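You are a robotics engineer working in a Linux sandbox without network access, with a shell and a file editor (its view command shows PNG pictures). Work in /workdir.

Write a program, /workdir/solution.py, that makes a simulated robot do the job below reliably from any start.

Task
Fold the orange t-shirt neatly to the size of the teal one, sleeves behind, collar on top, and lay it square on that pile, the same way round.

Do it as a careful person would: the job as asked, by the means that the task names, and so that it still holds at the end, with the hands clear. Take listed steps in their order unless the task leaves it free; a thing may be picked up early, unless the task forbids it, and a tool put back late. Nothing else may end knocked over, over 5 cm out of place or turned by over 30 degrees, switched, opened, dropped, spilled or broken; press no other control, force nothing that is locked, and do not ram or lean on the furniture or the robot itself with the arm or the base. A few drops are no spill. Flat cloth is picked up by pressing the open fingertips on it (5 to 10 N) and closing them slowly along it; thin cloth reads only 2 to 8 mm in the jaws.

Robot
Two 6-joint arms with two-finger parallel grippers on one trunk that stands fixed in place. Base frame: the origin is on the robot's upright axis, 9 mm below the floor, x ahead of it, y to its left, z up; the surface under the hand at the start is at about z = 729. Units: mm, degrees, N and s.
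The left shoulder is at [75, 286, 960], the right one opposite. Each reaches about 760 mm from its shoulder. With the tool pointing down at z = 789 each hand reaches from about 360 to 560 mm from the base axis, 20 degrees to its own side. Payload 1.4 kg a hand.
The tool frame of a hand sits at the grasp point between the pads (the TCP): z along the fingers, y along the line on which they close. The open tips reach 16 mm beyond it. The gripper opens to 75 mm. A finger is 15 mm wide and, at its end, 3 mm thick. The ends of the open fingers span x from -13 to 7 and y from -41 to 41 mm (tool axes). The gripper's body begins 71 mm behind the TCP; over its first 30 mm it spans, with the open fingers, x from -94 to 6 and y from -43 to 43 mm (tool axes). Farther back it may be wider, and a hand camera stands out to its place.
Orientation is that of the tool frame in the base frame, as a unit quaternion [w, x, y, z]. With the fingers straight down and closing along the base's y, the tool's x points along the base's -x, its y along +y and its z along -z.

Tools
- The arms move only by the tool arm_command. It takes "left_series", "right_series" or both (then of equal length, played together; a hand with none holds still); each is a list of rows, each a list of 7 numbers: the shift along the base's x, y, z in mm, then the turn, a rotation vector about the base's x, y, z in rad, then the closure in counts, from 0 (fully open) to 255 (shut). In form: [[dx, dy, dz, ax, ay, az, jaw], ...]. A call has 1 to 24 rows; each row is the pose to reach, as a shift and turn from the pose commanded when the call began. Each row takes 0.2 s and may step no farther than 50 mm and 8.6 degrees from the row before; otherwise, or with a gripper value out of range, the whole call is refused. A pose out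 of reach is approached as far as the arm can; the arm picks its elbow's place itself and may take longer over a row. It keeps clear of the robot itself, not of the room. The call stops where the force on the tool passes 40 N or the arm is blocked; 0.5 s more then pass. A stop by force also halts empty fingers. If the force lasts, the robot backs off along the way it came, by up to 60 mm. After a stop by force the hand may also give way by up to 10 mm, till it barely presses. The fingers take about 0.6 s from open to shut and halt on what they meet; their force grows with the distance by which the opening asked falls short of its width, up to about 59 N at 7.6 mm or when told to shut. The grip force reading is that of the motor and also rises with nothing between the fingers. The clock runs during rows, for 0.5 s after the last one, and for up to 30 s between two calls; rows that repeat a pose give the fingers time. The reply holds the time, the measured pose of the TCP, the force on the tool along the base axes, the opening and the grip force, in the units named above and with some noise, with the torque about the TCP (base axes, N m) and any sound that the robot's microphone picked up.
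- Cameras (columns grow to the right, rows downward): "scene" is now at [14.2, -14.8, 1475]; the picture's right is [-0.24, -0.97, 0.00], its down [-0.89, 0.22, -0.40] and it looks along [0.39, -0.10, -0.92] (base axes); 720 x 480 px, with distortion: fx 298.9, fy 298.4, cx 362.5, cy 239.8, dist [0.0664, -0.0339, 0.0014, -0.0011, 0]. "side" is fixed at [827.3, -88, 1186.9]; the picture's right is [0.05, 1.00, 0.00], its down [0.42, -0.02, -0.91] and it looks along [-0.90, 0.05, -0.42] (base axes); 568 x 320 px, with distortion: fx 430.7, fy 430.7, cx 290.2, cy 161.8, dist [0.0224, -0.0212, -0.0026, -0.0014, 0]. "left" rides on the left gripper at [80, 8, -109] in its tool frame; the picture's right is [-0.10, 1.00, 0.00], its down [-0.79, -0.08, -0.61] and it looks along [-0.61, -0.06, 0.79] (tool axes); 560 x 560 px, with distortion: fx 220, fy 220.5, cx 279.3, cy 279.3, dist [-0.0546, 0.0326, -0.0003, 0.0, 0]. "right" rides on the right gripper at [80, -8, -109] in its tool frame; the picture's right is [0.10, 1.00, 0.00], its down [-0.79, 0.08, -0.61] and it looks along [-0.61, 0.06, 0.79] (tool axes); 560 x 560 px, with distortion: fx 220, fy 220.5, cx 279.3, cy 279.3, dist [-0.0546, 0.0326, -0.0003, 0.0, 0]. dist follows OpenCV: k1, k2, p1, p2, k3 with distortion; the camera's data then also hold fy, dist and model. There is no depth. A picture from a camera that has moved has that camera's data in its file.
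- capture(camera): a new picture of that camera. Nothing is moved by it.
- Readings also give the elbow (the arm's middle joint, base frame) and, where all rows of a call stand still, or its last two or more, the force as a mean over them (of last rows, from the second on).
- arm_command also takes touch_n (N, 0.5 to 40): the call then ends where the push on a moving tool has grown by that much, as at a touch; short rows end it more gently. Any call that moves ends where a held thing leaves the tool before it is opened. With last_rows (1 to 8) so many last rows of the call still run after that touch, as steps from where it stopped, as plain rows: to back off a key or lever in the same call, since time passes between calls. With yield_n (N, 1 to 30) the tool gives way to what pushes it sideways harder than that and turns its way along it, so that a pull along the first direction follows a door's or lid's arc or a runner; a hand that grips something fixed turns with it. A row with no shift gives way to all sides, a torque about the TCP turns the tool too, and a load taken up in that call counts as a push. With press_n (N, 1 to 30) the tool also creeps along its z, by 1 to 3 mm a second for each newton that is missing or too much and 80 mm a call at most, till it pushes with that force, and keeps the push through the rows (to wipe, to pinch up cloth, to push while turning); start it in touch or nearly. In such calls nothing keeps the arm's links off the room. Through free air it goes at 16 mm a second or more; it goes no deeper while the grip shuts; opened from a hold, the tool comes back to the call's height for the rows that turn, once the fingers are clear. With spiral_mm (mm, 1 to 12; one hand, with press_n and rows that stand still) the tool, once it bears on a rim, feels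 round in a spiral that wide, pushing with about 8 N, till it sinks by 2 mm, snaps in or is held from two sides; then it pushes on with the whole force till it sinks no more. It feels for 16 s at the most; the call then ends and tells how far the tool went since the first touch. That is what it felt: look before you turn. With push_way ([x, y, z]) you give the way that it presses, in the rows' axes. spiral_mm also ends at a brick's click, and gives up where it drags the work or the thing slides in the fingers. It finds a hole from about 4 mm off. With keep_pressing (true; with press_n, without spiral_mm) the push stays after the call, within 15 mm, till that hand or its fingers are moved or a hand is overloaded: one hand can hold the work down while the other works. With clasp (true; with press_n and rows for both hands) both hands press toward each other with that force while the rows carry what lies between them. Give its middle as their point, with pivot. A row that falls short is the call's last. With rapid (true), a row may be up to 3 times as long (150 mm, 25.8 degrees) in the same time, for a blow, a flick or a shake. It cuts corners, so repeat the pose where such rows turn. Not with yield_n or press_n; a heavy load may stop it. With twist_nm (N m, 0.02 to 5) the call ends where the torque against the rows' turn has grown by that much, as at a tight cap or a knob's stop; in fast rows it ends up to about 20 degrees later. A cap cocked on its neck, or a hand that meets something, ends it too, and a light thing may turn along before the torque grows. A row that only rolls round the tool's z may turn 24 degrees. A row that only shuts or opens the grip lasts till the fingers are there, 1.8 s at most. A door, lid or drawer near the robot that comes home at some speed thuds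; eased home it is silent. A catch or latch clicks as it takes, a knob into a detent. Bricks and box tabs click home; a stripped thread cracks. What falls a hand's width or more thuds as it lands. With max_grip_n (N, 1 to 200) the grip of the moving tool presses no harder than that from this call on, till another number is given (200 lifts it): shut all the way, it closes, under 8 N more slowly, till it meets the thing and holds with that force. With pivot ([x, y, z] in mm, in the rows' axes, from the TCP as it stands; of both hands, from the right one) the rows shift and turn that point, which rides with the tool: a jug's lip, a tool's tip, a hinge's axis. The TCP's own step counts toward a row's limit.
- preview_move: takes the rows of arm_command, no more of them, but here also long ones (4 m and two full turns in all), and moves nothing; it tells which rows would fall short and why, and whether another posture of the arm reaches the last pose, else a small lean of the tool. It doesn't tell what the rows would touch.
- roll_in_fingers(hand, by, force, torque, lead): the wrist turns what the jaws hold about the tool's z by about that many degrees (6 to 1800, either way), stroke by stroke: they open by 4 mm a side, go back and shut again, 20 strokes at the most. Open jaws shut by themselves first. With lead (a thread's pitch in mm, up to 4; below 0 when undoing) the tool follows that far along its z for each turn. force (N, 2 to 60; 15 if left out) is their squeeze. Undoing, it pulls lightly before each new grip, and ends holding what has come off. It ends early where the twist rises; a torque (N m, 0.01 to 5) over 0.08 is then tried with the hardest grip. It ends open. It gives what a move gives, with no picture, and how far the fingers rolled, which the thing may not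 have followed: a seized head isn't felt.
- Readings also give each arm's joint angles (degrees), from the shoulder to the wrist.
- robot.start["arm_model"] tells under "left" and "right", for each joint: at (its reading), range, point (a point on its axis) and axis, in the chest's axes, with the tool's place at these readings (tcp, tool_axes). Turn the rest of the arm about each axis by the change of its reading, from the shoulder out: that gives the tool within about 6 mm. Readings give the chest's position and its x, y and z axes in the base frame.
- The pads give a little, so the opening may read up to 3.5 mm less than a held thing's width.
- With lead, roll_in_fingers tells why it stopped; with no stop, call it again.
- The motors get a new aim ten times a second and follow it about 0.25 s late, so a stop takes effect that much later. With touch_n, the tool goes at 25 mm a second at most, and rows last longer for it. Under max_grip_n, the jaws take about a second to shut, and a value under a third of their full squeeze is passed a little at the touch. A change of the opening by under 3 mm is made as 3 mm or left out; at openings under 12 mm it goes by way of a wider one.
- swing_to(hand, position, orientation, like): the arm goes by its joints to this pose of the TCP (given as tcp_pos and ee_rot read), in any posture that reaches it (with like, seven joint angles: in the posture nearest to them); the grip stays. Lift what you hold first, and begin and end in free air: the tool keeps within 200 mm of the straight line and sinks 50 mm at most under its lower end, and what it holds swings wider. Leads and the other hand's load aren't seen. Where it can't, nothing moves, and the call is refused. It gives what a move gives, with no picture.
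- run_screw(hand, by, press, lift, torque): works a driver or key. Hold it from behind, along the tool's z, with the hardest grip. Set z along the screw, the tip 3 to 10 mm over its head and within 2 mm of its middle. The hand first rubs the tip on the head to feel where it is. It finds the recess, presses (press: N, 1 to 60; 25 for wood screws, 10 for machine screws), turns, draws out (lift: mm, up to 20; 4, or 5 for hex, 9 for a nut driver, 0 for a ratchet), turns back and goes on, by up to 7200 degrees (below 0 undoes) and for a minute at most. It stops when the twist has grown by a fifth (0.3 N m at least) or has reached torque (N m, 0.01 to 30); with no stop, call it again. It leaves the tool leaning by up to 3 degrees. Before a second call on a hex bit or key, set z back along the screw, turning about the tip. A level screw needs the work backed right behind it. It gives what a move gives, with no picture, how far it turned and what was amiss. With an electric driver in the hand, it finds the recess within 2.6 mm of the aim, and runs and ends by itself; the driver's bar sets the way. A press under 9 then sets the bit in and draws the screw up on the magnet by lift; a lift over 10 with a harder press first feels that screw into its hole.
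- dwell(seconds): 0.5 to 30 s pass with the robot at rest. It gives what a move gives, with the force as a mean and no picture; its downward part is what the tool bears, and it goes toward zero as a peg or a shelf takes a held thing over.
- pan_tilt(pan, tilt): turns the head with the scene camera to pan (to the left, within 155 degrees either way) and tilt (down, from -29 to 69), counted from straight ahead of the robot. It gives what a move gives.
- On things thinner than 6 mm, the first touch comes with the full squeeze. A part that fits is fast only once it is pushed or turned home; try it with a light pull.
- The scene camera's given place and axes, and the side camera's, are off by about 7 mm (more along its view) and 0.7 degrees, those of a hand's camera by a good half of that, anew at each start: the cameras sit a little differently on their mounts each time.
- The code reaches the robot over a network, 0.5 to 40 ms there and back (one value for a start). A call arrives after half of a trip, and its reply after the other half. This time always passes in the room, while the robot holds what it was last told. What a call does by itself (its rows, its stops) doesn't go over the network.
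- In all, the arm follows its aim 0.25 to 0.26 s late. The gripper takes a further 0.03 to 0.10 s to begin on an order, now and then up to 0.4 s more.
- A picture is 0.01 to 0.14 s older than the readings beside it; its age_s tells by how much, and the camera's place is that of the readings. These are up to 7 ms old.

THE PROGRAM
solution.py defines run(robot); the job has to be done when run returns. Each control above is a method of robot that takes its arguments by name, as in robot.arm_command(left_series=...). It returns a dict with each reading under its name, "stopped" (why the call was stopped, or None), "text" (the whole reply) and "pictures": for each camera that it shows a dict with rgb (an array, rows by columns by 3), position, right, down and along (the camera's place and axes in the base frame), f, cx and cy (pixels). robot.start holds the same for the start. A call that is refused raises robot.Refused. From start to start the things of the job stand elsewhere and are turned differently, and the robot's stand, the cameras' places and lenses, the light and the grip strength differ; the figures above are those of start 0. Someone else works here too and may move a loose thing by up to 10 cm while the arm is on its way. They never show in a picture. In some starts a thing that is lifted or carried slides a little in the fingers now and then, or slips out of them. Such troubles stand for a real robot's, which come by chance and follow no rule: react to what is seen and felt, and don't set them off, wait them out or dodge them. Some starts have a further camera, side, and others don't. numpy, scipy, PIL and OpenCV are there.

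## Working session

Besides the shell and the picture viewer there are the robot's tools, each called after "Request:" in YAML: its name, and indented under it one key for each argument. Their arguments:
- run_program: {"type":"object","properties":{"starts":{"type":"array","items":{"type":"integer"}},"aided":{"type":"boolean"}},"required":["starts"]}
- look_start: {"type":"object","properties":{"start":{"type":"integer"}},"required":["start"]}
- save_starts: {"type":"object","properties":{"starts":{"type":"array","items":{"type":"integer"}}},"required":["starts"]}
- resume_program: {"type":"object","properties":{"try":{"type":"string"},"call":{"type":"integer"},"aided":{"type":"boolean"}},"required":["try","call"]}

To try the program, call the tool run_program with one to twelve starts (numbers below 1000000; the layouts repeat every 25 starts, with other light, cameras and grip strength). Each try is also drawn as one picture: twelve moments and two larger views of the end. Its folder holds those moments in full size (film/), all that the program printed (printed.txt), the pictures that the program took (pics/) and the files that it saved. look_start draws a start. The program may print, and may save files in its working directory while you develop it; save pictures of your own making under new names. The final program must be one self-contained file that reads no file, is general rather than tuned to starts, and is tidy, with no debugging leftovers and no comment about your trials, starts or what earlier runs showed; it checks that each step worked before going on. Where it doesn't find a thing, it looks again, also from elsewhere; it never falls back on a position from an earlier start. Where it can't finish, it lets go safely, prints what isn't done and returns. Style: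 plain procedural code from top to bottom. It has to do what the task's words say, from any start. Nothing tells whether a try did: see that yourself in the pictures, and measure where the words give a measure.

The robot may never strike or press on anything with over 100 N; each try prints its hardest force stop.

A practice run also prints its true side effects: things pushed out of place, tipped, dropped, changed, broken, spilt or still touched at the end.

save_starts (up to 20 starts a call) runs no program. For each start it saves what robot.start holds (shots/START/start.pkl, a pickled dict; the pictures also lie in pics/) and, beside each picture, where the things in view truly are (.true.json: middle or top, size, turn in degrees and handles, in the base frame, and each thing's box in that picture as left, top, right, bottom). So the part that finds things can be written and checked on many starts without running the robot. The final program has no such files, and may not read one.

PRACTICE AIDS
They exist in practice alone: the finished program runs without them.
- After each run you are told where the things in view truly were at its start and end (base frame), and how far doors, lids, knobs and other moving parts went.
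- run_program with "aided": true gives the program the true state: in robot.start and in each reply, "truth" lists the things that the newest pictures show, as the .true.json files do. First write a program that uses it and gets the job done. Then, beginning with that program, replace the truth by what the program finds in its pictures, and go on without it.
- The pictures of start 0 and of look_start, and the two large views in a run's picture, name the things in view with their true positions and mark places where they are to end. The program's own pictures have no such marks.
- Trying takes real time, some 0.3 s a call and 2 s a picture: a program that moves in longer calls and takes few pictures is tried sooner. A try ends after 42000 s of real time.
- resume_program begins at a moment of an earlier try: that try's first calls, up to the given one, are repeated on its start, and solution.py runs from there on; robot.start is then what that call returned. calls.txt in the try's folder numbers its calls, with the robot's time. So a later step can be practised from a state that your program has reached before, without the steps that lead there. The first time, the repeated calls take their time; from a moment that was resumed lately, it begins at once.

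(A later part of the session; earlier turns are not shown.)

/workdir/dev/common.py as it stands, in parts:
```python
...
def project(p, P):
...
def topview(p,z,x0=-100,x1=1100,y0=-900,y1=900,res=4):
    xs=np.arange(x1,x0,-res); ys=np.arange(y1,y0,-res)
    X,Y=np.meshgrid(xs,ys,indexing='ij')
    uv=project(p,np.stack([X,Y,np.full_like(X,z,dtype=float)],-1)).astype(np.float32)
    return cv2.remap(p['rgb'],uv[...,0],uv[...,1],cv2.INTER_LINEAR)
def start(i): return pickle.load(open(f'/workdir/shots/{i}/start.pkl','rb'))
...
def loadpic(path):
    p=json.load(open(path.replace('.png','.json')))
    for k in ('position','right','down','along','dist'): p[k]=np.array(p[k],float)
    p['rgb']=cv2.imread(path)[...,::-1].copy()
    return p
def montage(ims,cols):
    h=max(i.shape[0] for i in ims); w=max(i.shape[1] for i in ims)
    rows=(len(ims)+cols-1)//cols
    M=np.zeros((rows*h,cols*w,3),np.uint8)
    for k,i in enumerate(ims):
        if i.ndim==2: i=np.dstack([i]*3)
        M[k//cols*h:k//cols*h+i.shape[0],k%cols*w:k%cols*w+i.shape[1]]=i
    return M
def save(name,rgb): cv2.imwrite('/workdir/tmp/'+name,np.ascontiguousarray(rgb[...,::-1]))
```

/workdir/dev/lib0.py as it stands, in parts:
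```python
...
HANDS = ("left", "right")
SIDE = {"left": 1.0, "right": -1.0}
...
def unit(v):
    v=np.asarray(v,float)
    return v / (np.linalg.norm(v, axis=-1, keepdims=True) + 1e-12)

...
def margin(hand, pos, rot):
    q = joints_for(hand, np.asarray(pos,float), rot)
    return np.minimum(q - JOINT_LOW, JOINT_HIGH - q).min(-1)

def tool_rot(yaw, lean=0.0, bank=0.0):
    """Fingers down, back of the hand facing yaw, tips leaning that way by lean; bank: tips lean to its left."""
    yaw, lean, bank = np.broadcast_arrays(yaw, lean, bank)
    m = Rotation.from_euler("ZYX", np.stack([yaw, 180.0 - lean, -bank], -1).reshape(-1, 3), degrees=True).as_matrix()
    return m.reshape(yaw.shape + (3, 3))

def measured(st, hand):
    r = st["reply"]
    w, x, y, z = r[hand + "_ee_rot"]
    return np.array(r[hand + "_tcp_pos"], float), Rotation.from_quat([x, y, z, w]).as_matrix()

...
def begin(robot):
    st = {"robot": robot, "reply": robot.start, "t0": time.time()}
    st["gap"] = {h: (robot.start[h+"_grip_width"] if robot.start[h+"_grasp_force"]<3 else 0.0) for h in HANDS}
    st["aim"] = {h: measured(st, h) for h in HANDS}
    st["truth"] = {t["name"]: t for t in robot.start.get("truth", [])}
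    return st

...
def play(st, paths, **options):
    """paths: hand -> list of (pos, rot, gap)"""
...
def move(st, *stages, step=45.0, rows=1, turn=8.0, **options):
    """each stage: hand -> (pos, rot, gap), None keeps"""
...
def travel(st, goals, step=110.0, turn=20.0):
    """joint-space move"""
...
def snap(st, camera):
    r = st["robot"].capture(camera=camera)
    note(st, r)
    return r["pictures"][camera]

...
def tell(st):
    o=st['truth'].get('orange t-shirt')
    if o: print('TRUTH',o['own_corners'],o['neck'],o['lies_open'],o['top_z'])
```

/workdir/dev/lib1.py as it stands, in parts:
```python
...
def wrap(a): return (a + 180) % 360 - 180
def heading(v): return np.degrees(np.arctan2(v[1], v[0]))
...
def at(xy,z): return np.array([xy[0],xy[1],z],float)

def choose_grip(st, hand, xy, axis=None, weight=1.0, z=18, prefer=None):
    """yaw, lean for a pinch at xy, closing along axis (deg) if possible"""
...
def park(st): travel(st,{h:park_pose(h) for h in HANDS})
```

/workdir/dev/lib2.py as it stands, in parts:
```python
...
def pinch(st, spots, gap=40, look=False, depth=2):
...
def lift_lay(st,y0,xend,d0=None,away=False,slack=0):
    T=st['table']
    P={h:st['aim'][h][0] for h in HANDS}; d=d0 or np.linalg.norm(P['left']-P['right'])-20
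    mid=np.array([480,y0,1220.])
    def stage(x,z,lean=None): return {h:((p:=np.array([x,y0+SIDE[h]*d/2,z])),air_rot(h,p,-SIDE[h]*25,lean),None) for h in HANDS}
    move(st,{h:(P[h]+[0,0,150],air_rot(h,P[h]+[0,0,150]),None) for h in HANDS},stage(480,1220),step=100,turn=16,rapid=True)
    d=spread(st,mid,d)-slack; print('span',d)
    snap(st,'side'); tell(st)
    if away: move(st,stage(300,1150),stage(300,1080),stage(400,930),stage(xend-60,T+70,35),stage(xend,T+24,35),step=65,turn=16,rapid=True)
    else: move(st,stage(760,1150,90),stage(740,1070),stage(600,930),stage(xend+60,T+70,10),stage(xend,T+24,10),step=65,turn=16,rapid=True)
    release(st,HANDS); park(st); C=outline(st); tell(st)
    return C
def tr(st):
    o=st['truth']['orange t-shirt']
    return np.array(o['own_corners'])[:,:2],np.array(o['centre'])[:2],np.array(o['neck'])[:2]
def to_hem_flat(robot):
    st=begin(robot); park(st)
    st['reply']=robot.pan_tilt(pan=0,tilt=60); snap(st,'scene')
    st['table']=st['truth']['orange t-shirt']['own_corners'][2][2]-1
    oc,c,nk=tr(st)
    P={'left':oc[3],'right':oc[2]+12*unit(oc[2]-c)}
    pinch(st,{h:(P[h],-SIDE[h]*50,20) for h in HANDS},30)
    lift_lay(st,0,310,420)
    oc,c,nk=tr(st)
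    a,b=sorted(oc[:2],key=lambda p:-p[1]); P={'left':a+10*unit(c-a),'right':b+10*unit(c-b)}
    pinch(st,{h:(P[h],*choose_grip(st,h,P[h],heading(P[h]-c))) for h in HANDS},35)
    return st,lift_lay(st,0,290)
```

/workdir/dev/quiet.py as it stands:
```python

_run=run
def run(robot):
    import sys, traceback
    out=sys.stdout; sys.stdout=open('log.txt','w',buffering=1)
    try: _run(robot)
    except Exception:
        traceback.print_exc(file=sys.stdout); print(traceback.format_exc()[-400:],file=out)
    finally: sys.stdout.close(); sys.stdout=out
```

View /workdir/tmp/m.png

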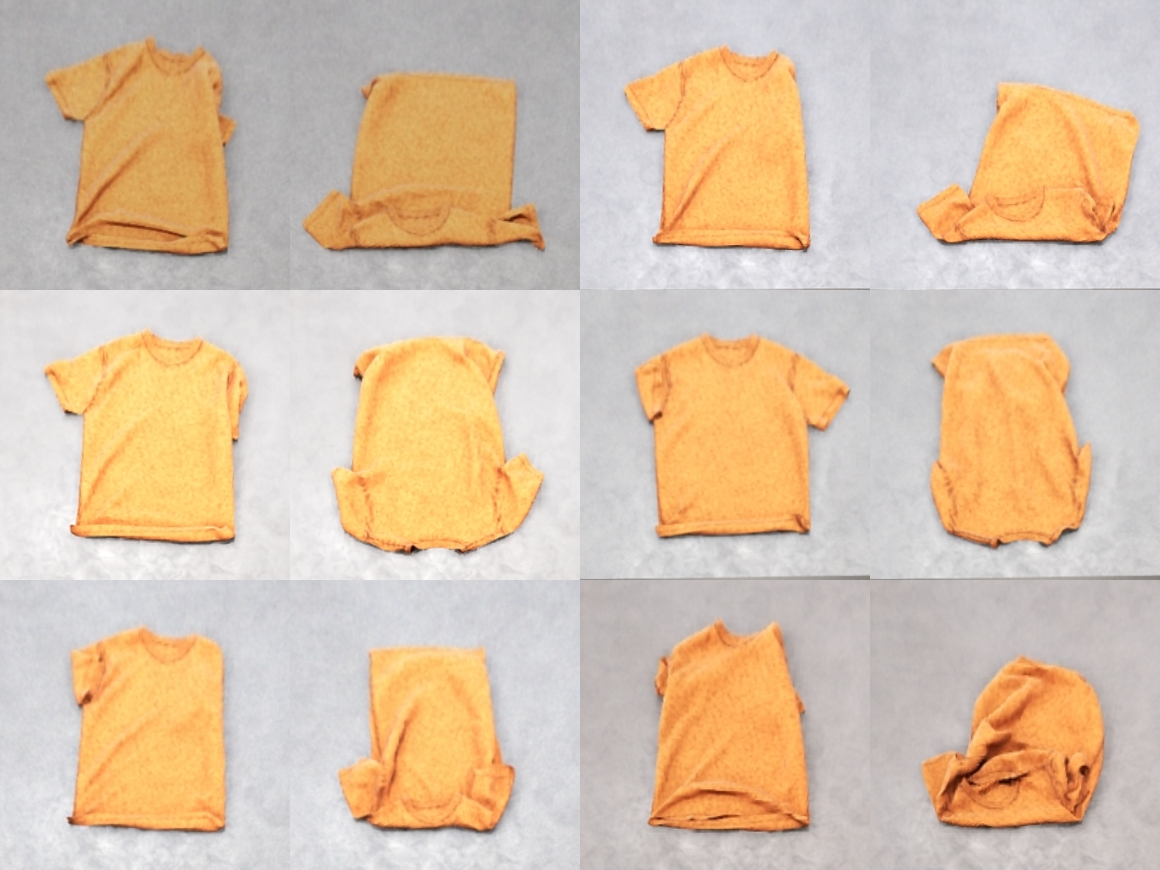

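```bash
cd /workdir/dev; python3 - <<'E'
from common import *
import glob
ims=[]
for d in sorted(glob.glob('../runs/009_*')):
    fs=sorted(glob.glob(d+'/pics/*side.png'))[2:3]
    ims+=[cv2.resize(loadpic(f)['rgb'],None,fx=.7,fy=.7,interpolation=cv2.INTER_AREA) for f in fs]
save('m.png',montage(ims,3))
E
for d in ../runs/009_*; do grep TRUTH $d/log.txt | sed -n 3,4p; done
```

```text
TRUTH [[484.0, 146.0, 1206.0], [482.0, -160.0, 1214.0], [440.0, -152.0, 876.0], [458.0, 109.0, 866.0]] [437.0, -20.0, 831.0] 0.17 1249.0
TRUTH [[293.0, 150.0, 744.0], [300.0, -146.0, 742.0], [525.0, -159.0, 730.0], [618.0, 190.0, 741.0]] [664.0, -57.0, 731.0] 0.77 768.0
TRUTH [[478.0, 149.0, 1224.0], [482.0, -163.0, 1213.0], [470.0, -191.0, 880.0], [466.0, 148.0, 876.0]] [452.0, -15.0, 826.0] 0.13 1246.0
TRUTH [[297.0, 150.0, 729.0], [298.0, -161.0, 725.0], [511.0, -145.0, 712.0], [605.0, 200.0, 717.0]] [665.0, -46.0, 713.0] 0.77 742.0
TRUTH [[485.0, 147.0, 1202.0], [485.0, -158.0, 1210.0], [421.0, -102.0, 879.0], [474.0, 124.0, 857.0]] [451.0, -49.0, 821.0] 0.14 1244.0
TRUTH [[302.0, 146.0, 738.0], [293.0, -150.0, 733.0], [522.0, -154.0, 729.0], [613.0, 191.0, 737.0]] [667.0, -49.0, 728.0] 0.82 755.0
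TRUTH [[479.0, 155.0, 1220.0], [479.0, -162.0, 1220.0], [493.0, -162.0, 873.0], [491.0, 143.0, 880.0]] [463.0, -9.0, 822.0] 0.13 1241.0
TRUTH [[297.0, 135.0, 730.0], [303.0, -159.0, 742.0], [572.0, -249.0, 729.0], [603.0, 128.0, 743.0]] [671.0, -16.0, 721.0] 0.86 750.0
TRUTH [[482.0, 151.0, 1204.0], [478.0, -153.0, 1217.0], [428.0, -153.0, 880.0], [474.0, 131.0, 867.0]] [445.0, -43.0, 825.0] 0.14 1250.0
TRUTH [[301.0, 156.0, 742.0], [298.0, -136.0, 732.0], [529.0, -98.0, 727.0], [620.0, 99.0, 747.0]] [666.0, -51.0, 728.0] 0.76 756.0
TRUTH [[483.0, 148.0, 1206.0], [475.0, -157.0, 1213.0], [444.0, -146.0, 872.0], [475.0, 104.0, 861.0]] [448.0, -34.0, 825.0] 0.16 1249.0
TRUTH [[293.0, 156.0, 730.0], [294.0, -149.0, 727.0], [520.0, -142.0, 719.0], [603.0, 133.0, 722.0]] [654.0, -54.0, 719.0] 0.7 755.0
```

View /workdir/tmp/m.png

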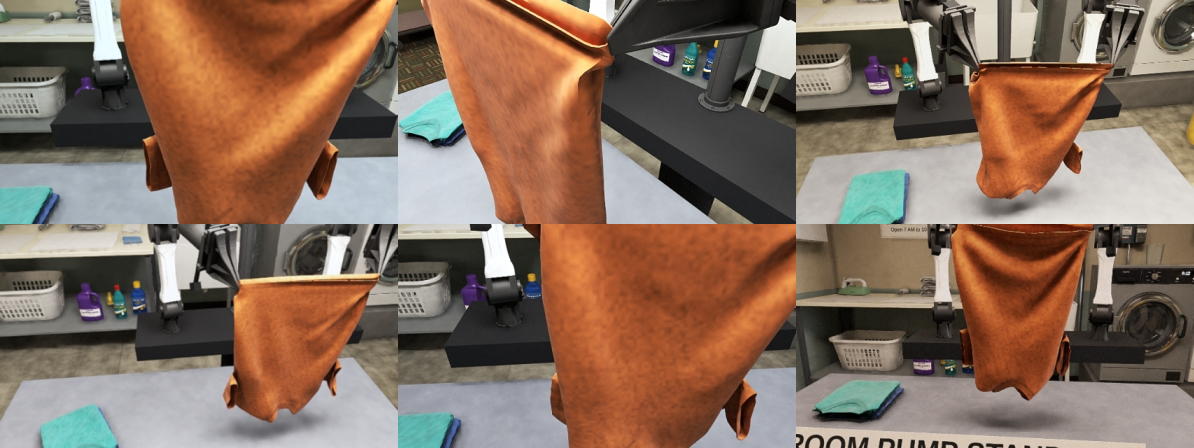

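```bash
cd /workdir/dev
python3 - <<'E'
s=open('lib2.py').read()
s=s.replace("def to_hem_flat(robot):","def to_hem_flat(robot,away=False):").replace("return st,lift_lay(st,0,290)","return st,(lift_lay(st,0,690,270,True,12) if away else lift_lay(st,0,290,270,False,12))")
s=s.replace("stage(300,1150),stage(300,1080),stage(400,930),stage(xend-60,T+70,35),stage(xend,T+24,35),step=65","stage(270,1170),stage(260,1090),stage(400,930),stage(xend-80,T+70,35),stage(xend-30,T+26,35),stage(xend,T+22,35),step=55")
open('lib2.py','w').write(s)
E
cat > lib3.py <<'E'

def fold(st, jobs, peak, gap=35, low=24, step=30, look=False):
    """jobs: hand -> (pick, place, axis)"""
    T=st['table']; G={}; E={}
    for h,(a,b,axis) in jobs.items():
        G[h]=choose_grip(st,h,a,axis); E[h]=choose_grip(st,h,b,2*axis-G[h][0]-90 if abs(wrap(2*(G[h][0]+90-axis)))<60 else G[h][0]+90,z=low,prefer=G[h][0])
        print('fold',h,a.round(),b.round(),G[h],E[h])
    pinch(st,{h:(jobs[h][0],*G[h]) for h in jobs},gap,look)
    n=max(5,int(max(np.linalg.norm(j[1]-j[0]) for j in jobs.values())*1.3/step))
    paths={}
    for h,(a,b,axis) in jobs.items():
        paths[h]=[]
        for k in range(1,n+1):
            t=k/n; s=0.5*t+0.5*(0.5-0.5*np.cos(np.pi*t))
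            p=at(a+(b-a)*s,T+18+(low-18)*t+peak*np.sin(np.pi*t))
            y=G[h][0]+wrap(E[h][0]-G[h][0])*s; l=G[h][1]+(E[h][1]-G[h][1])*s
            while margin(h,p,tool_rot(y,l))<1 and l<80: l+=2
            paths[h].append((p,tool_rot(y,l),0))
    play(st,paths,rapid=True)
    move(st,{h:(None,None,22) for h in jobs})
    move(st,{h:(st['aim'][h][0]-st['aim'][h][1][:,2]*70,None,None) for h in jobs},step=35)
def side_folds(st):
    oc,c,nk=tr(st); o=oc[:2].mean(0); lat=unit(oc[0]-oc[1]); up=np.array([-lat[1],lat[0]]); up*=np.sign(up@(nk-o))
    up=unit(up+2*unit(nk-o)); lat=np.array([-up[1],up[0]]); lat*=np.sign(lat[1])
    print('len',np.linalg.norm(nk-o),[((p-o)@lat,(p-o)@up) for p in oc])
    for h in HANDS:
        s=SIDE[h]; tip=max(oc[2:],key=lambda p:s*p@lat); hem=max(oc[:2],key=lambda p:s*p@lat)
        inward=unit(nk-up*100+lat*s*150-tip)
        fold(st,{h:(tip+10*inward,nk-up*105-lat*s*35,heading(lat))},85,low=28)
        fold(st,{h:(hem-lat*s*8+up*14,o+lat*s*52+up*14,heading(lat))},40)
        park(st); snap(st,'scene'); tell(st)
    return o,up,lat,nk
E
cat > e6.py <<'E'
def run(robot):
    k=int(round(robot.start['pictures']['scene']['f']*10)+round(robot.start['pictures']['scene']['cx']*10))%2
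    st,C=to_hem_flat(robot,True)
    o,up,lat,nk=side_folds(st)
    print('variant',k)
    if k: fold(st,{h:(o+up*10+lat*SIDE[h]*82,nk-up*40+lat*SIDE[h]*84,heading(lat*SIDE[h]-up)) for h in HANDS},130,gap=45,low=34)
    else: fold(st,{h:(nk-up*22+lat*SIDE[h]*82,o-up*10+lat*SIDE[h]*84,heading(lat)) for h in HANDS},140,gap=45,low=34)
    park(st); snap(st,'scene'); tell(st)
E
cat lib0.py lib1.py lib2.py lib3.py e6.py quiet.py > ../solution.py
cat > tv.py <<'E'
import sys,glob
from common import *
run=sys.argv[1]; sl=eval('np.s_[%s]'%sys.argv[2]); box=eval(sys.argv[3]) if len(sys.argv)>3 else (200,780,-290,290,2.2)
rows=[]
for d in sorted(glob.glob(f'/workdir/runs/{run}*')):
    fs=sorted(glob.glob(d+'/pics/*scene.png'))[sl]
    ims=[topview(loadpic(f),725,*box) for f in fs]
    for im,f in zip(ims,fs): cv2.putText(im,d.split('start')[1]+':'+f.split('/')[-1][:3],(3,12),0,0.4,(0,0,0),1)
    rows.append(ims)
n=max(map(len,rows)); cols=int(sys.argv[4]) if len(sys.argv)>4 else n
save('m.png',montage([i for r in rows for i in r+[np.zeros((1,1,3),np.uint8)]*(n-len(r))],cols))
E
```

```text
(no output)
```

Request:
run_program:
  starts: [0,25,50,75,14,39]
  aided: true

```text
start 0: the program ran to its end; ended at 98 s after 63 calls; force stops 0; side effects: none; picture: runs/010_start0/film.png
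truly, at the start (base frame, mm): orange t-shirt middle [343.0, -12.0, 759.0], its own corners (two of the hem, then the upper outer ends) [[311.0, -31.0, 731.0], [359.0, -30.0, 731.0], [416.0, -67.0, 730.0], [294.0, 70.0, 730.0]], the middle of its top edge [391.0, 31.0, 730.0], 20% lying open; folded teal t-shirt middle [385.0, -482.0, 760.0], turned -90.0 degrees; folded blue t-shirt middle [383.0, -479.0, 739.0], turned -93.0 degrees
truly, at the end (base frame, mm): orange t-shirt middle [644.0, -30.0, 743.0], its own corners (two of the hem, then the upper outer ends) [[702.0, 52.0, 743.0], [734.0, -96.0, 737.0], [658.0, 12.0, 734.0], [649.0, -67.0, 740.0]], the middle of its top edge [693.0, -92.0, 745.0], 30% lying open; folded teal t-shirt middle [385.0, -482.0, 760.0], turned -90.0 degrees; folded blue t-shirt middle [383.0, -479.0, 739.0], turned -93.0 degrees

start 25: the program ran to its end; ended at 93 s after 62 calls; force stops 0; side effects: none; picture: runs/010_start25/film.png
truly, at the start (base frame, mm): orange t-shirt middle [343.0, -12.0, 756.0], its own corners (two of the hem, then the upper outer ends) [[311.0, -31.0, 728.0], [359.0, -30.0, 728.0], [416.0, -67.0, 727.0], [294.0, 70.0, 727.0]], the middle of its top edge [391.0, 31.0, 728.0], 20% lying open; folded teal t-shirt middle [385.0, -482.0, 758.0], turned -90.0 degrees; folded blue t-shirt middle [383.0, -479.0, 736.0], turned -93.0 degrees
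truly, at the end (base frame, mm): orange t-shirt middle [502.0, -32.0, 739.0], its own corners (two of the hem, then the upper outer ends) [[665.0, 110.0, 728.0], [694.0, -102.0, 731.0], [394.0, -10.0, 770.0], [431.0, -18.0, 742.0]], the middle of its top edge [329.0, -10.0, 744.0], 43% lying open; folded teal t-shirt middle [385.0, -482.0, 758.0], turned -90.0 degrees; folded blue t-shirt middle [383.0, -479.0, 736.0], turned -93.0 degrees

start 50: the program ran to its end; ended at 99 s after 63 calls; force stops 0; side effects: none; picture: runs/010_start50/film.png
truly, at the start (base frame, mm): orange t-shirt middle [343.0, -12.0, 756.0], its own corners (two of the hem, then the upper outer ends) [[311.0, -31.0, 727.0], [359.0, -30.0, 727.0], [416.0, -67.0, 727.0], [294.0, 70.0, 727.0]], the middle of its top edge [391.0, 31.0, 727.0], 20% lying open; folded teal t-shirt middle [385.0, -482.0, 757.0], turned -90.0 degrees; folded blue t-shirt middle [383.0, -479.0, 736.0], turned -93.0 degrees
truly, at the end (base frame, mm): orange t-shirt middle [492.0, -26.0, 736.0], its own corners (two of the hem, then the upper outer ends) [[646.0, 124.0, 737.0], [716.0, -102.0, 739.0], [402.0, 39.0, 754.0], [410.0, -45.0, 736.0]], the middle of its top edge [295.0, -26.0, 728.0], 49% lying open; folded teal t-shirt middle [385.0, -482.0, 757.0], turned -90.0 degrees; folded blue t-shirt middle [383.0, -479.0, 736.0], turned -93.0 degrees

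start 75: the program ran to its end; ended at 101 s after 62 calls; force stops 0; side effects: none; picture: runs/010_start75/film.png
truly, at the start (base frame, mm): orange t-shirt middle [343.0, -12.0, 748.0], its own corners (two of the hem, then the upper outer ends) [[311.0, -31.0, 719.0], [359.0, -30.0, 719.0], [416.0, -67.0, 719.0], [294.0, 70.0, 719.0]], the middle of its top edge [391.0, 31.0, 719.0], 20% lying open; folded teal t-shirt middle [385.0, -482.0, 749.0], turned -90.0 degrees; folded blue t-shirt middle [383.0, -479.0, 728.0], turned -93.0 degrees
truly, at the end (base frame, mm): orange t-shirt middle [678.0, -15.0, 732.0], its own corners (two of the hem, then the upper outer ends) [[631.0, 122.0, 724.0], [722.0, -125.0, 725.0], [737.0, 33.0, 719.0], [730.0, -28.0, 724.0]], the middle of its top edge [697.0, 8.0, 740.0], 29% lying open; folded teal t-shirt middle [385.0, -482.0, 749.0], turned -90.0 degrees; folded blue t-shirt middle [383.0, -479.0, 728.0], turned -93.0 degrees

start 14: the program ran to its end; ended at 93 s after 63 calls; force stops 0; side effects: none; picture: runs/010_start14/film.png
truly, at the start (base frame, mm): orange t-shirt middle [299.0, -94.0, 741.0], its own corners (two of the hem, then the upper outer ends) [[263.0, -103.0, 713.0], [309.0, -116.0, 713.0], [353.0, -168.0, 712.0], [276.0, -1.0, 712.0]], the middle of its top edge [358.0, -67.0, 713.0], 21% lying open; folded teal t-shirt middle [442.0, -596.0, 743.0], turned -65.0 degrees; folded blue t-shirt middle [439.0, -596.0, 721.0], turned -68.0 degrees
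truly, at the end (base frame, mm): orange t-shirt middle [485.0, -9.0, 723.0], its own corners (two of the hem, then the upper outer ends) [[632.0, 133.0, 713.0], [700.0, -86.0, 731.0], [395.0, 18.0, 748.0], [387.0, 30.0, 726.0]], the middle of its top edge [286.0, -8.0, 713.0], 43% lying open; folded teal t-shirt middle [442.0, -596.0, 743.0], turned -65.0 degrees; folded blue t-shirt middle [439.0, -596.0, 721.0], turned -68.0 degrees

start 39: the program ran to its end; ended at 97 s after 62 calls; force stops 0; side effects: none; picture: runs/010_start39/film.png
truly, at the start (base frame, mm): orange t-shirt middle [299.0, -94.0, 749.0], its own corners (two of the hem, then the upper outer ends) [[263.0, -103.0, 721.0], [309.0, -116.0, 721.0], [353.0, -168.0, 720.0], [276.0, -1.0, 720.0]], the middle of its top edge [358.0, -67.0, 720.0], 21% lying open; folded teal t-shirt middle [442.0, -596.0, 750.0], turned -65.0 degrees; folded blue t-shirt middle [439.0, -596.0, 729.0], turned -68.0 degrees
truly, at the end (base frame, mm): orange t-shirt middle [488.0, -15.0, 731.0], its own corners (two of the hem, then the upper outer ends) [[644.0, 133.0, 724.0], [681.0, -122.0, 735.0], [397.0, 12.0, 735.0], [409.0, -39.0, 735.0]], the middle of its top edge [289.0, -16.0, 721.0], 41% lying open; folded teal t-shirt middle [442.0, -596.0, 750.0], turned -65.0 degrees; folded blue t-shirt middle [439.0, -596.0, 729.0], turned -68.0 degrees
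```

```bash
cd /workdir/dev; for d in ../runs/010_*; do grep -h "span\|variant\|^len" $d/log.txt | cut -c1-11| tr '\n' ' '; echo; done; python3 tv.py 010 3:
```

```text
span 470.31 span 308.01 len 404.378 variant 0 
span 466.10 span 309.30 len 404.544 variant 1 
span 469.24 span 279.66 len 401.547 variant 1 
span 439.31 span 312.00 len 412.519 variant 1 
span 469.91 span 310.35 len 411.453 variant 1 
span 467.72 span 279.64 len 405.777 variant 0 
```

View /workdir/tmp/m.png

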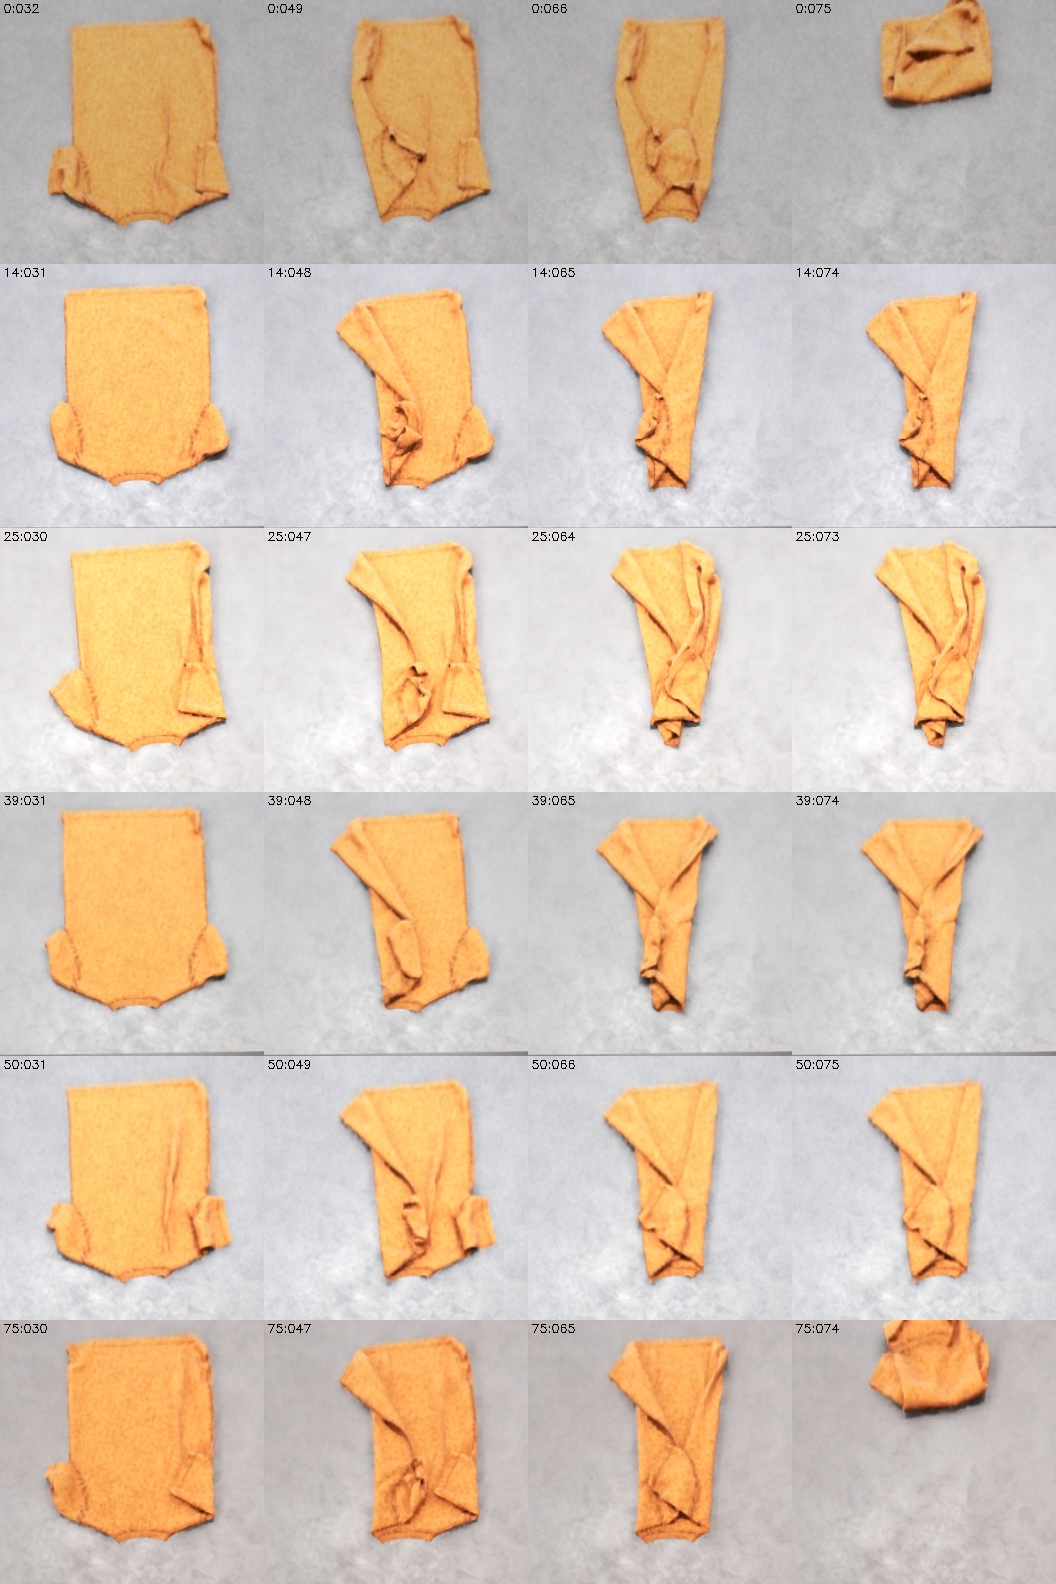

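```bash
cd /workdir/dev; for d in ../runs/010_*; do grep -h "^len" $d/log.txt | sed -e 's/np.float64//g' -e 's/\.[0-9]*//g' ; done; grep -A5 "^fold" ../runs/010_start39/log.txt | cut -c1-130 | head -14; python3 - <<'E'
from common import *
import glob
a=topview(loadpic(sorted(glob.glob('../runs/009_start14/pics/*scene.png'))[3]),716,440,720,-120,240,.6)
b=topview(loadpic(sorted(glob.glob('../runs/010_start39/pics/*scene.png'))[3]),724,240,520,-120,240,.6)
for im in (a,b):
    for k in range(0,600,83): im[::4,k]=0
    for k in range(0,466,83): im[k,::4]=0
save('m.png',montage([a,b],2))
E
```

```text
len 404 [((147), (-5)), ((-147), (5)), ((-127), (351)), ((189), (346))]
len 404 [((150), (-5)), ((-150), (5)), ((-206), (323)), ((146), (291))]
len 401 [((145), (-10)), ((-145), (10)), ((-74), (341)), ((185), (280))]
len 412 [((154), (-3)), ((-154), (3)), ((-185), (326)), ((144), (309))]
len 411 [((148), (-5)), ((-148), (5)), ((-188), (354)), ((171), (301))]
len 405 [((145), (-5)), ((-145), (5)), ((-75), (321)), ((189), (278))]
fold left [395. 139.] [407. -45.] (np.float64(0.0), np.float64(0.0)) (np.float64(0.0), np.float64(0.0))
t43.5 real 1 n6 | l [392 137 831] err [-3.  -1.6  2. ] 0.8deg F [-6.5, 2.4, -0.7] w 34.5 g 0  
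t45.5 real 7 n7 | l [397 136 739] err [ 2.3 -3.1 18.4] 0.8deg F [-3.8, 1.3, 9.0] w 34.5 g 0  
t47.2 real 16 n1 | l [398 136 739] err [ 2.8 -2.2 18.4] 0.7deg F [-2.9, 1.6, 8.8] w 3.5 g 53  
t49.1 real 14 n7 | l [408 -45 754] err [1.3 0.7 6.8] 0.5deg F [-7.5, 7.5, 1.3] w 3.5 g 53  
t50.1 real 6 n1 | l [409 -45 754] err [1.8 0.5 6.8] 0.3deg F [-2.7, 2.2, 1.3] w 22.3 g 0  
--
fold left [705. 140.] [701.  46.] (np.float64(-10.0), np.float64(40.0)) (np.float64(-20.0), np.float64(40.0))
t52.5 real 2 n4 | l [705 144 831] err [-0.1  4.   2.1] 0.6deg F [-13.9, 3.9, 0.3] w 35.4 g 0  
t53.6 real 1 n7 | l [705 141 785] err [ 0.4  0.9 63.8] 2.5deg F [0.3, -0.1, 0.0] w 35.4 g 0  ['left hand out of reach, approached 
t54.5 real 0 n1 | l [701 142 773] err [ -4.4   1.5 -12.2] 1.1deg F [3.5, -1.6, -1.2] w 0.0 g 37  
t56.2 real 5 n5 | l [701  47 744] err [-0.1  0.8  0.9] 0.3deg F [-9.2, 3.0, 2.6] w 0.0 g 37  
t57.1 real 5 n1 | l [700  47 740] err [-1.2  1.4 -3.4] 0.3deg F [1.9, -0.6, -0.1] w 22.0 g 0  
--
```

View /workdir/tmp/m.png

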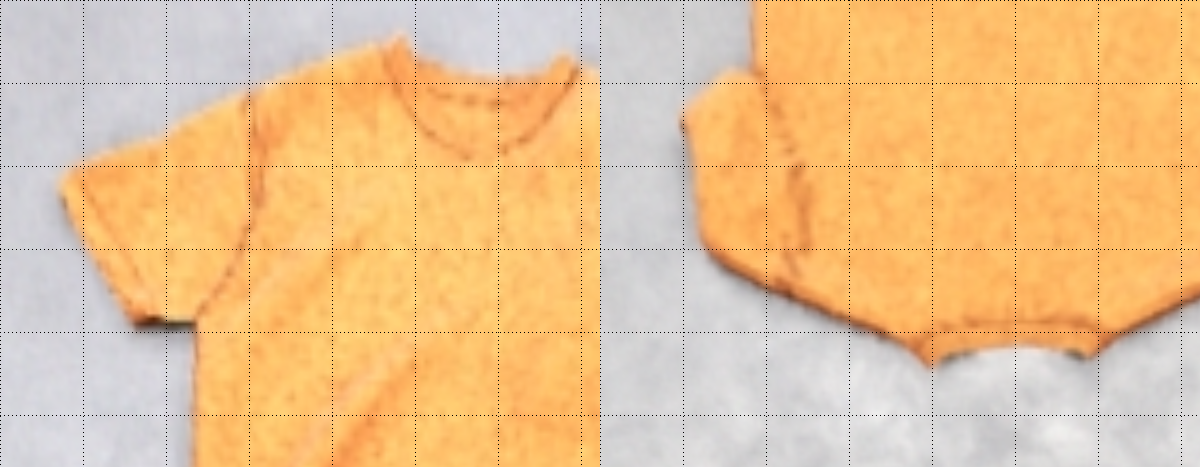

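```bash
cd /workdir/dev
cat > e7.py <<'E'
def run(robot):
    import pickle
    st=begin(robot); park(st)
    st['reply']=robot.pan_tilt(pan=0,tilt=60); D=[(snap(st,'scene'),None)]
    T=st['table']=st['truth']['orange t-shirt']['own_corners'][2][2]-1
    for x,y,z,yaw,lean in [(330,130,140,0,0),(430,130,140,0,0),(500,250,100,0,0),(330,300,100,0,0),(330,300,100,30,0),(330,300,100,-30,0),(330,300,100,0,-20),(380,480,100,30,0),(470,90,110,0,5),(470,90,110,-50,5),(600,120,100,-60,30),(680,120,150,-30,80),(400,150,270,-20,10),(400,150,400,-30,70)]:
        travel(st,{h:([x,SIDE[h]*y,T+z],tool_rot(SIDE[h]*yaw,lean),75) for h in HANDS})
        D.append((snap(st,'scene'),{h:measured(st,h) for h in HANDS},{h:snap(st,h) for h in HANDS}))
    pickle.dump((D,st['truth']),open('cal.pkl','wb'))
E
cat lib0.py lib1.py lib2.py lib3.py e7.py quiet.py > ../solution.py
```

```text
(no output)
```

Request:
run_program:
  starts: [0,25,14,39]
  aided: true

```text
start 0: the program ran to its end; ended at 20 s after 59 calls; force stops 0; side effects: none; picture: runs/011_start0/film.png
truly, at the start (base frame, mm): orange t-shirt middle [343.0, -12.0, 759.0], its own corners (two of the hem, then the upper outer ends) [[311.0, -31.0, 731.0], [359.0, -30.0, 731.0], [416.0, -67.0, 730.0], [294.0, 70.0, 730.0]], the middle of its top edge [391.0, 31.0, 730.0], 20% lying open; folded teal t-shirt middle [385.0, -482.0, 760.0], turned -90.0 degrees; folded blue t-shirt middle [383.0, -479.0, 739.0], turned -93.0 degrees
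truly, at the end (base frame, mm): orange t-shirt middle [343.0, -12.0, 759.0], its own corners (two of the hem, then the upper outer ends) [[311.0, -31.0, 731.0], [359.0, -30.0, 731.0], [416.0, -67.0, 730.0], [294.0, 70.0, 730.0]], the middle of its top edge [391.0, 31.0, 730.0], 20% lying open

start 25: the program ran to its end; ended at 20 s after 59 calls; force stops 0; side effects: none; picture: runs/011_start25/film.png
truly, at the start (base frame, mm): orange t-shirt middle [343.0, -12.0, 756.0], its own corners (two of the hem, then the upper outer ends) [[311.0, -31.0, 728.0], [359.0, -30.0, 728.0], [416.0, -67.0, 727.0], [294.0, 70.0, 727.0]], the middle of its top edge [391.0, 31.0, 728.0], 20% lying open; folded teal t-shirt middle [385.0, -482.0, 758.0], turned -90.0 degrees; folded blue t-shirt middle [383.0, -479.0, 736.0], turned -93.0 degrees
truly, at the end (base frame, mm): orange t-shirt middle [343.0, -12.0, 756.0], its own corners (two of the hem, then the upper outer ends) [[311.0, -31.0, 728.0], [359.0, -30.0, 728.0], [416.0, -67.0, 727.0], [294.0, 70.0, 727.0]], the middle of its top edge [391.0, 31.0, 728.0], 20% lying open

start 14: the program ran to its end; ended at 21 s after 59 calls; force stops 0; side effects: none; picture: runs/011_start14/film.png
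truly, at the start (base frame, mm): orange t-shirt middle [299.0, -94.0, 741.0], its own corners (two of the hem, then the upper outer ends) [[263.0, -103.0, 713.0], [309.0, -116.0, 713.0], [353.0, -168.0, 712.0], [276.0, -1.0, 712.0]], the middle of its top edge [358.0, -67.0, 713.0], 21% lying open; folded teal t-shirt middle [442.0, -596.0, 743.0], turned -65.0 degrees; folded blue t-shirt middle [439.0, -596.0, 721.0], turned -68.0 degrees
truly, at the end (base frame, mm): orange t-shirt middle [299.0, -94.0, 741.0], its own corners (two of the hem, then the upper outer ends) [[263.0, -103.0, 713.0], [309.0, -116.0, 713.0], [353.0, -168.0, 712.0], [276.0, -1.0, 712.0]], the middle of its top edge [358.0, -67.0, 713.0], 21% lying open

start 39: the program ran to its end; ended at 22 s after 59 calls; force stops 0; side effects: none; picture: runs/011_start39/film.png
truly, at the start (base frame, mm): orange t-shirt middle [299.0, -94.0, 749.0], its own corners (two of the hem, then the upper outer ends) [[263.0, -103.0, 721.0], [309.0, -116.0, 721.0], [353.0, -168.0, 720.0], [276.0, -1.0, 720.0]], the middle of its top edge [358.0, -67.0, 720.0], 21% lying open; folded teal t-shirt middle [442.0, -596.0, 750.0], turned -65.0 degrees; folded blue t-shirt middle [439.0, -596.0, 729.0], turned -68.0 degrees
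truly, at the end (base frame, mm): orange t-shirt middle [299.0, -94.0, 749.0], its own corners (two of the hem, then the upper outer ends) [[263.0, -103.0, 721.0], [309.0, -116.0, 721.0], [353.0, -168.0, 720.0], [276.0, -1.0, 720.0]], the middle of its top edge [358.0, -67.0, 720.0], 21% lying open
```

```bash
cd /workdir/dev; ls ../runs/011_start0; python3 - <<'E'
from common import *
import glob
ims=[]
for d in ['../runs/011_start0','../runs/011_start39']:
    D,T=pickle.load(open(d+'/cal.pkl','rb'))
    for h in ('left',):
      for p,M,_ in D[1:]:
        pos,R=M[h]; uv=project(p,pos+np.array([[-3,39,16],[-3,-39,16]])@R.T); c=uv.mean(0).round().astype(int)
        im=cv2.resize(cv2.getRectSubPix(p['rgb'],(81,61),(float(c[0]),float(c[1]))),None,fx=2.5,fy=2.5,interpolation=cv2.INTER_CUBIC)
        for q in uv: cv2.circle(im,tuple(((q-c+[40.5,30.5])*2.5).astype(int)),2,(255,0,0),-1)
        ims.append(im)
save('m.png',montage(ims,7))
E
```

```text
cal.pkl
calls.txt
film
film.png
log.txt
pics
printed.txt
solution.py
```

View /workdir/tmp/m.png

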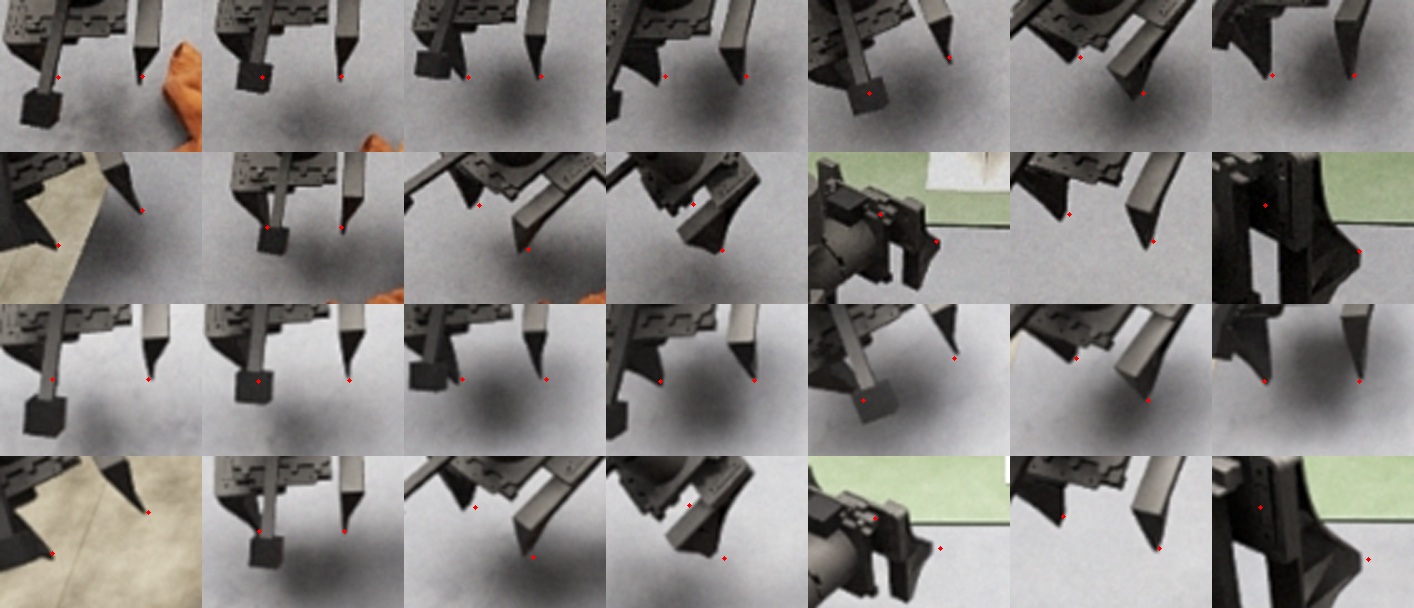

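```bash
cd /workdir/dev; cat > tip.py <<'E'
from common import *
import glob
from scipy import ndimage
def unit(v): return v/np.linalg.norm(v)
def find_tip(p,pos,R,side):
    tip=pos+R@[-3,side*39,16]; a,b=project(p,[tip,pos+R@[-12,side*43,-25]])
    d=unit(a-b); n=np.array([-d[1],d[0]])
    g=np.log(p['rgb'].max(-1).astype(np.float32)+25)
    s=np.arange(-10,10.1,.5); O=np.stack(np.meshgrid(s,s),-1).reshape(-1,1,2)+a
    def val(al,ac):
        q=O+np.outer(al,d)+np.outer(ac,n); return ndimage.map_coordinates(g,[q[...,1],q[...,0]],order=1,mode='nearest')
    al=-np.arange(1.,7); w=2-al*.25
    core=val(al,0*al); score=(np.minimum(val(al,w),val(al,-w))-core).mean(1)+(val([1.5,2.5],[0,0]).min(1)-core[:,:2].mean(1))
    k=score.argmax()
    return tip,a,O[k,0],score[k]
if __name__=='__main__':
  for d in sorted(glob.glob('../runs/011_*')):
    D,T=pickle.load(open(d+'/cal.pkl','rb'))
    for h,side in (('left',-1),('right',1)):
        out=[]
        for i,(p,M,_) in enumerate(D[1:]):
            if i in (10,11,13): continue
            tip,a,b,s=find_tip(p,*M[h],side); e=(b-a)*((tip-p['position'])@p['along'])/p['f']
            out.append('%3.0f,%3.0f(%.1f)'%(e[0],e[1],s))
        print(d[-2:],h[0],' '.join(out))
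E
python3 tip.py
```

```text
t0 l  -3,  7(2.3)  -1,  2(1.9)  -4,  0(1.8)  -6,  9(1.4)   0,  5(1.9)   7,-23(1.0)  -6,  2(1.1)  -3,  3(1.9)   3,  5(1.8)  16,-26(1.3)  -5,  6(2.1)
t0 r  -1,  8(1.9)   1,  5(2.5)  10,  4(1.9)   9, 14(1.5)   7,  5(2.2)  -4,-19(1.2)   6, 10(1.2)  22,  8(1.9)  -3,  7(1.6) -17,-25(1.4)   4,  7(2.1)
14 l  10, -1(3.4)   7, -2(3.1)   1, -5(2.5)   6, -1(2.1)   8, -5(2.8)  14,-22(1.0)   7, -3(1.9)   2, -2(2.8)   8, -1(2.3)  17,-24(1.4)   5,  2(2.9)
14 r   1, -1(1.8)   1, -3(3.1)   4, -5(2.4)   3, -2(1.8)   0, -5(2.6)  -3,-22(0.9)   4, -6(1.5)   1, -2(0.8)   0, -1(2.9)  -8,-24(1.8)   4,  0(2.8)
25 l  -1,  2(3.1)   0,  0(2.8)  -4, -2(2.2)  -3,  4(1.9)   1,  0(2.7)   2,-16(0.8)  -4, -1(1.3)  -1, -2(2.4)   1,  1(2.7)  10,-23(1.8)  -3,  3(2.6)
25 r  -1,  4(2.5)   1,  1(3.0)  10,  1(2.3)   9,  7(1.7)   6,  1(3.2)  -1,-17(1.1)   8,  3(1.8)  20,  3(2.1)   1,  1(2.3)  17,-21(1.4)   5,  2(2.3)
39 l   2, -2(2.6)  -1, -4(1.9)  -7, -6(1.7)  -1, -2(1.8)   1, -5(2.0)   7,-21(0.9)   1, -2(1.5)  -6, -1(2.2)   0, -1(1.8)   6,-20(1.0)  -3,  2(2.2)
39 r  -8, -4(1.6) -10,-11(2.0)  -8, -8(1.7)  -6, -7(1.5) -11,-10(1.8) -12,-21(0.5)  -7,-10(1.1)  -6,-19(0.6) -11, -3(1.8) -17,-23(1.3)  -7, -2(2.3)
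```

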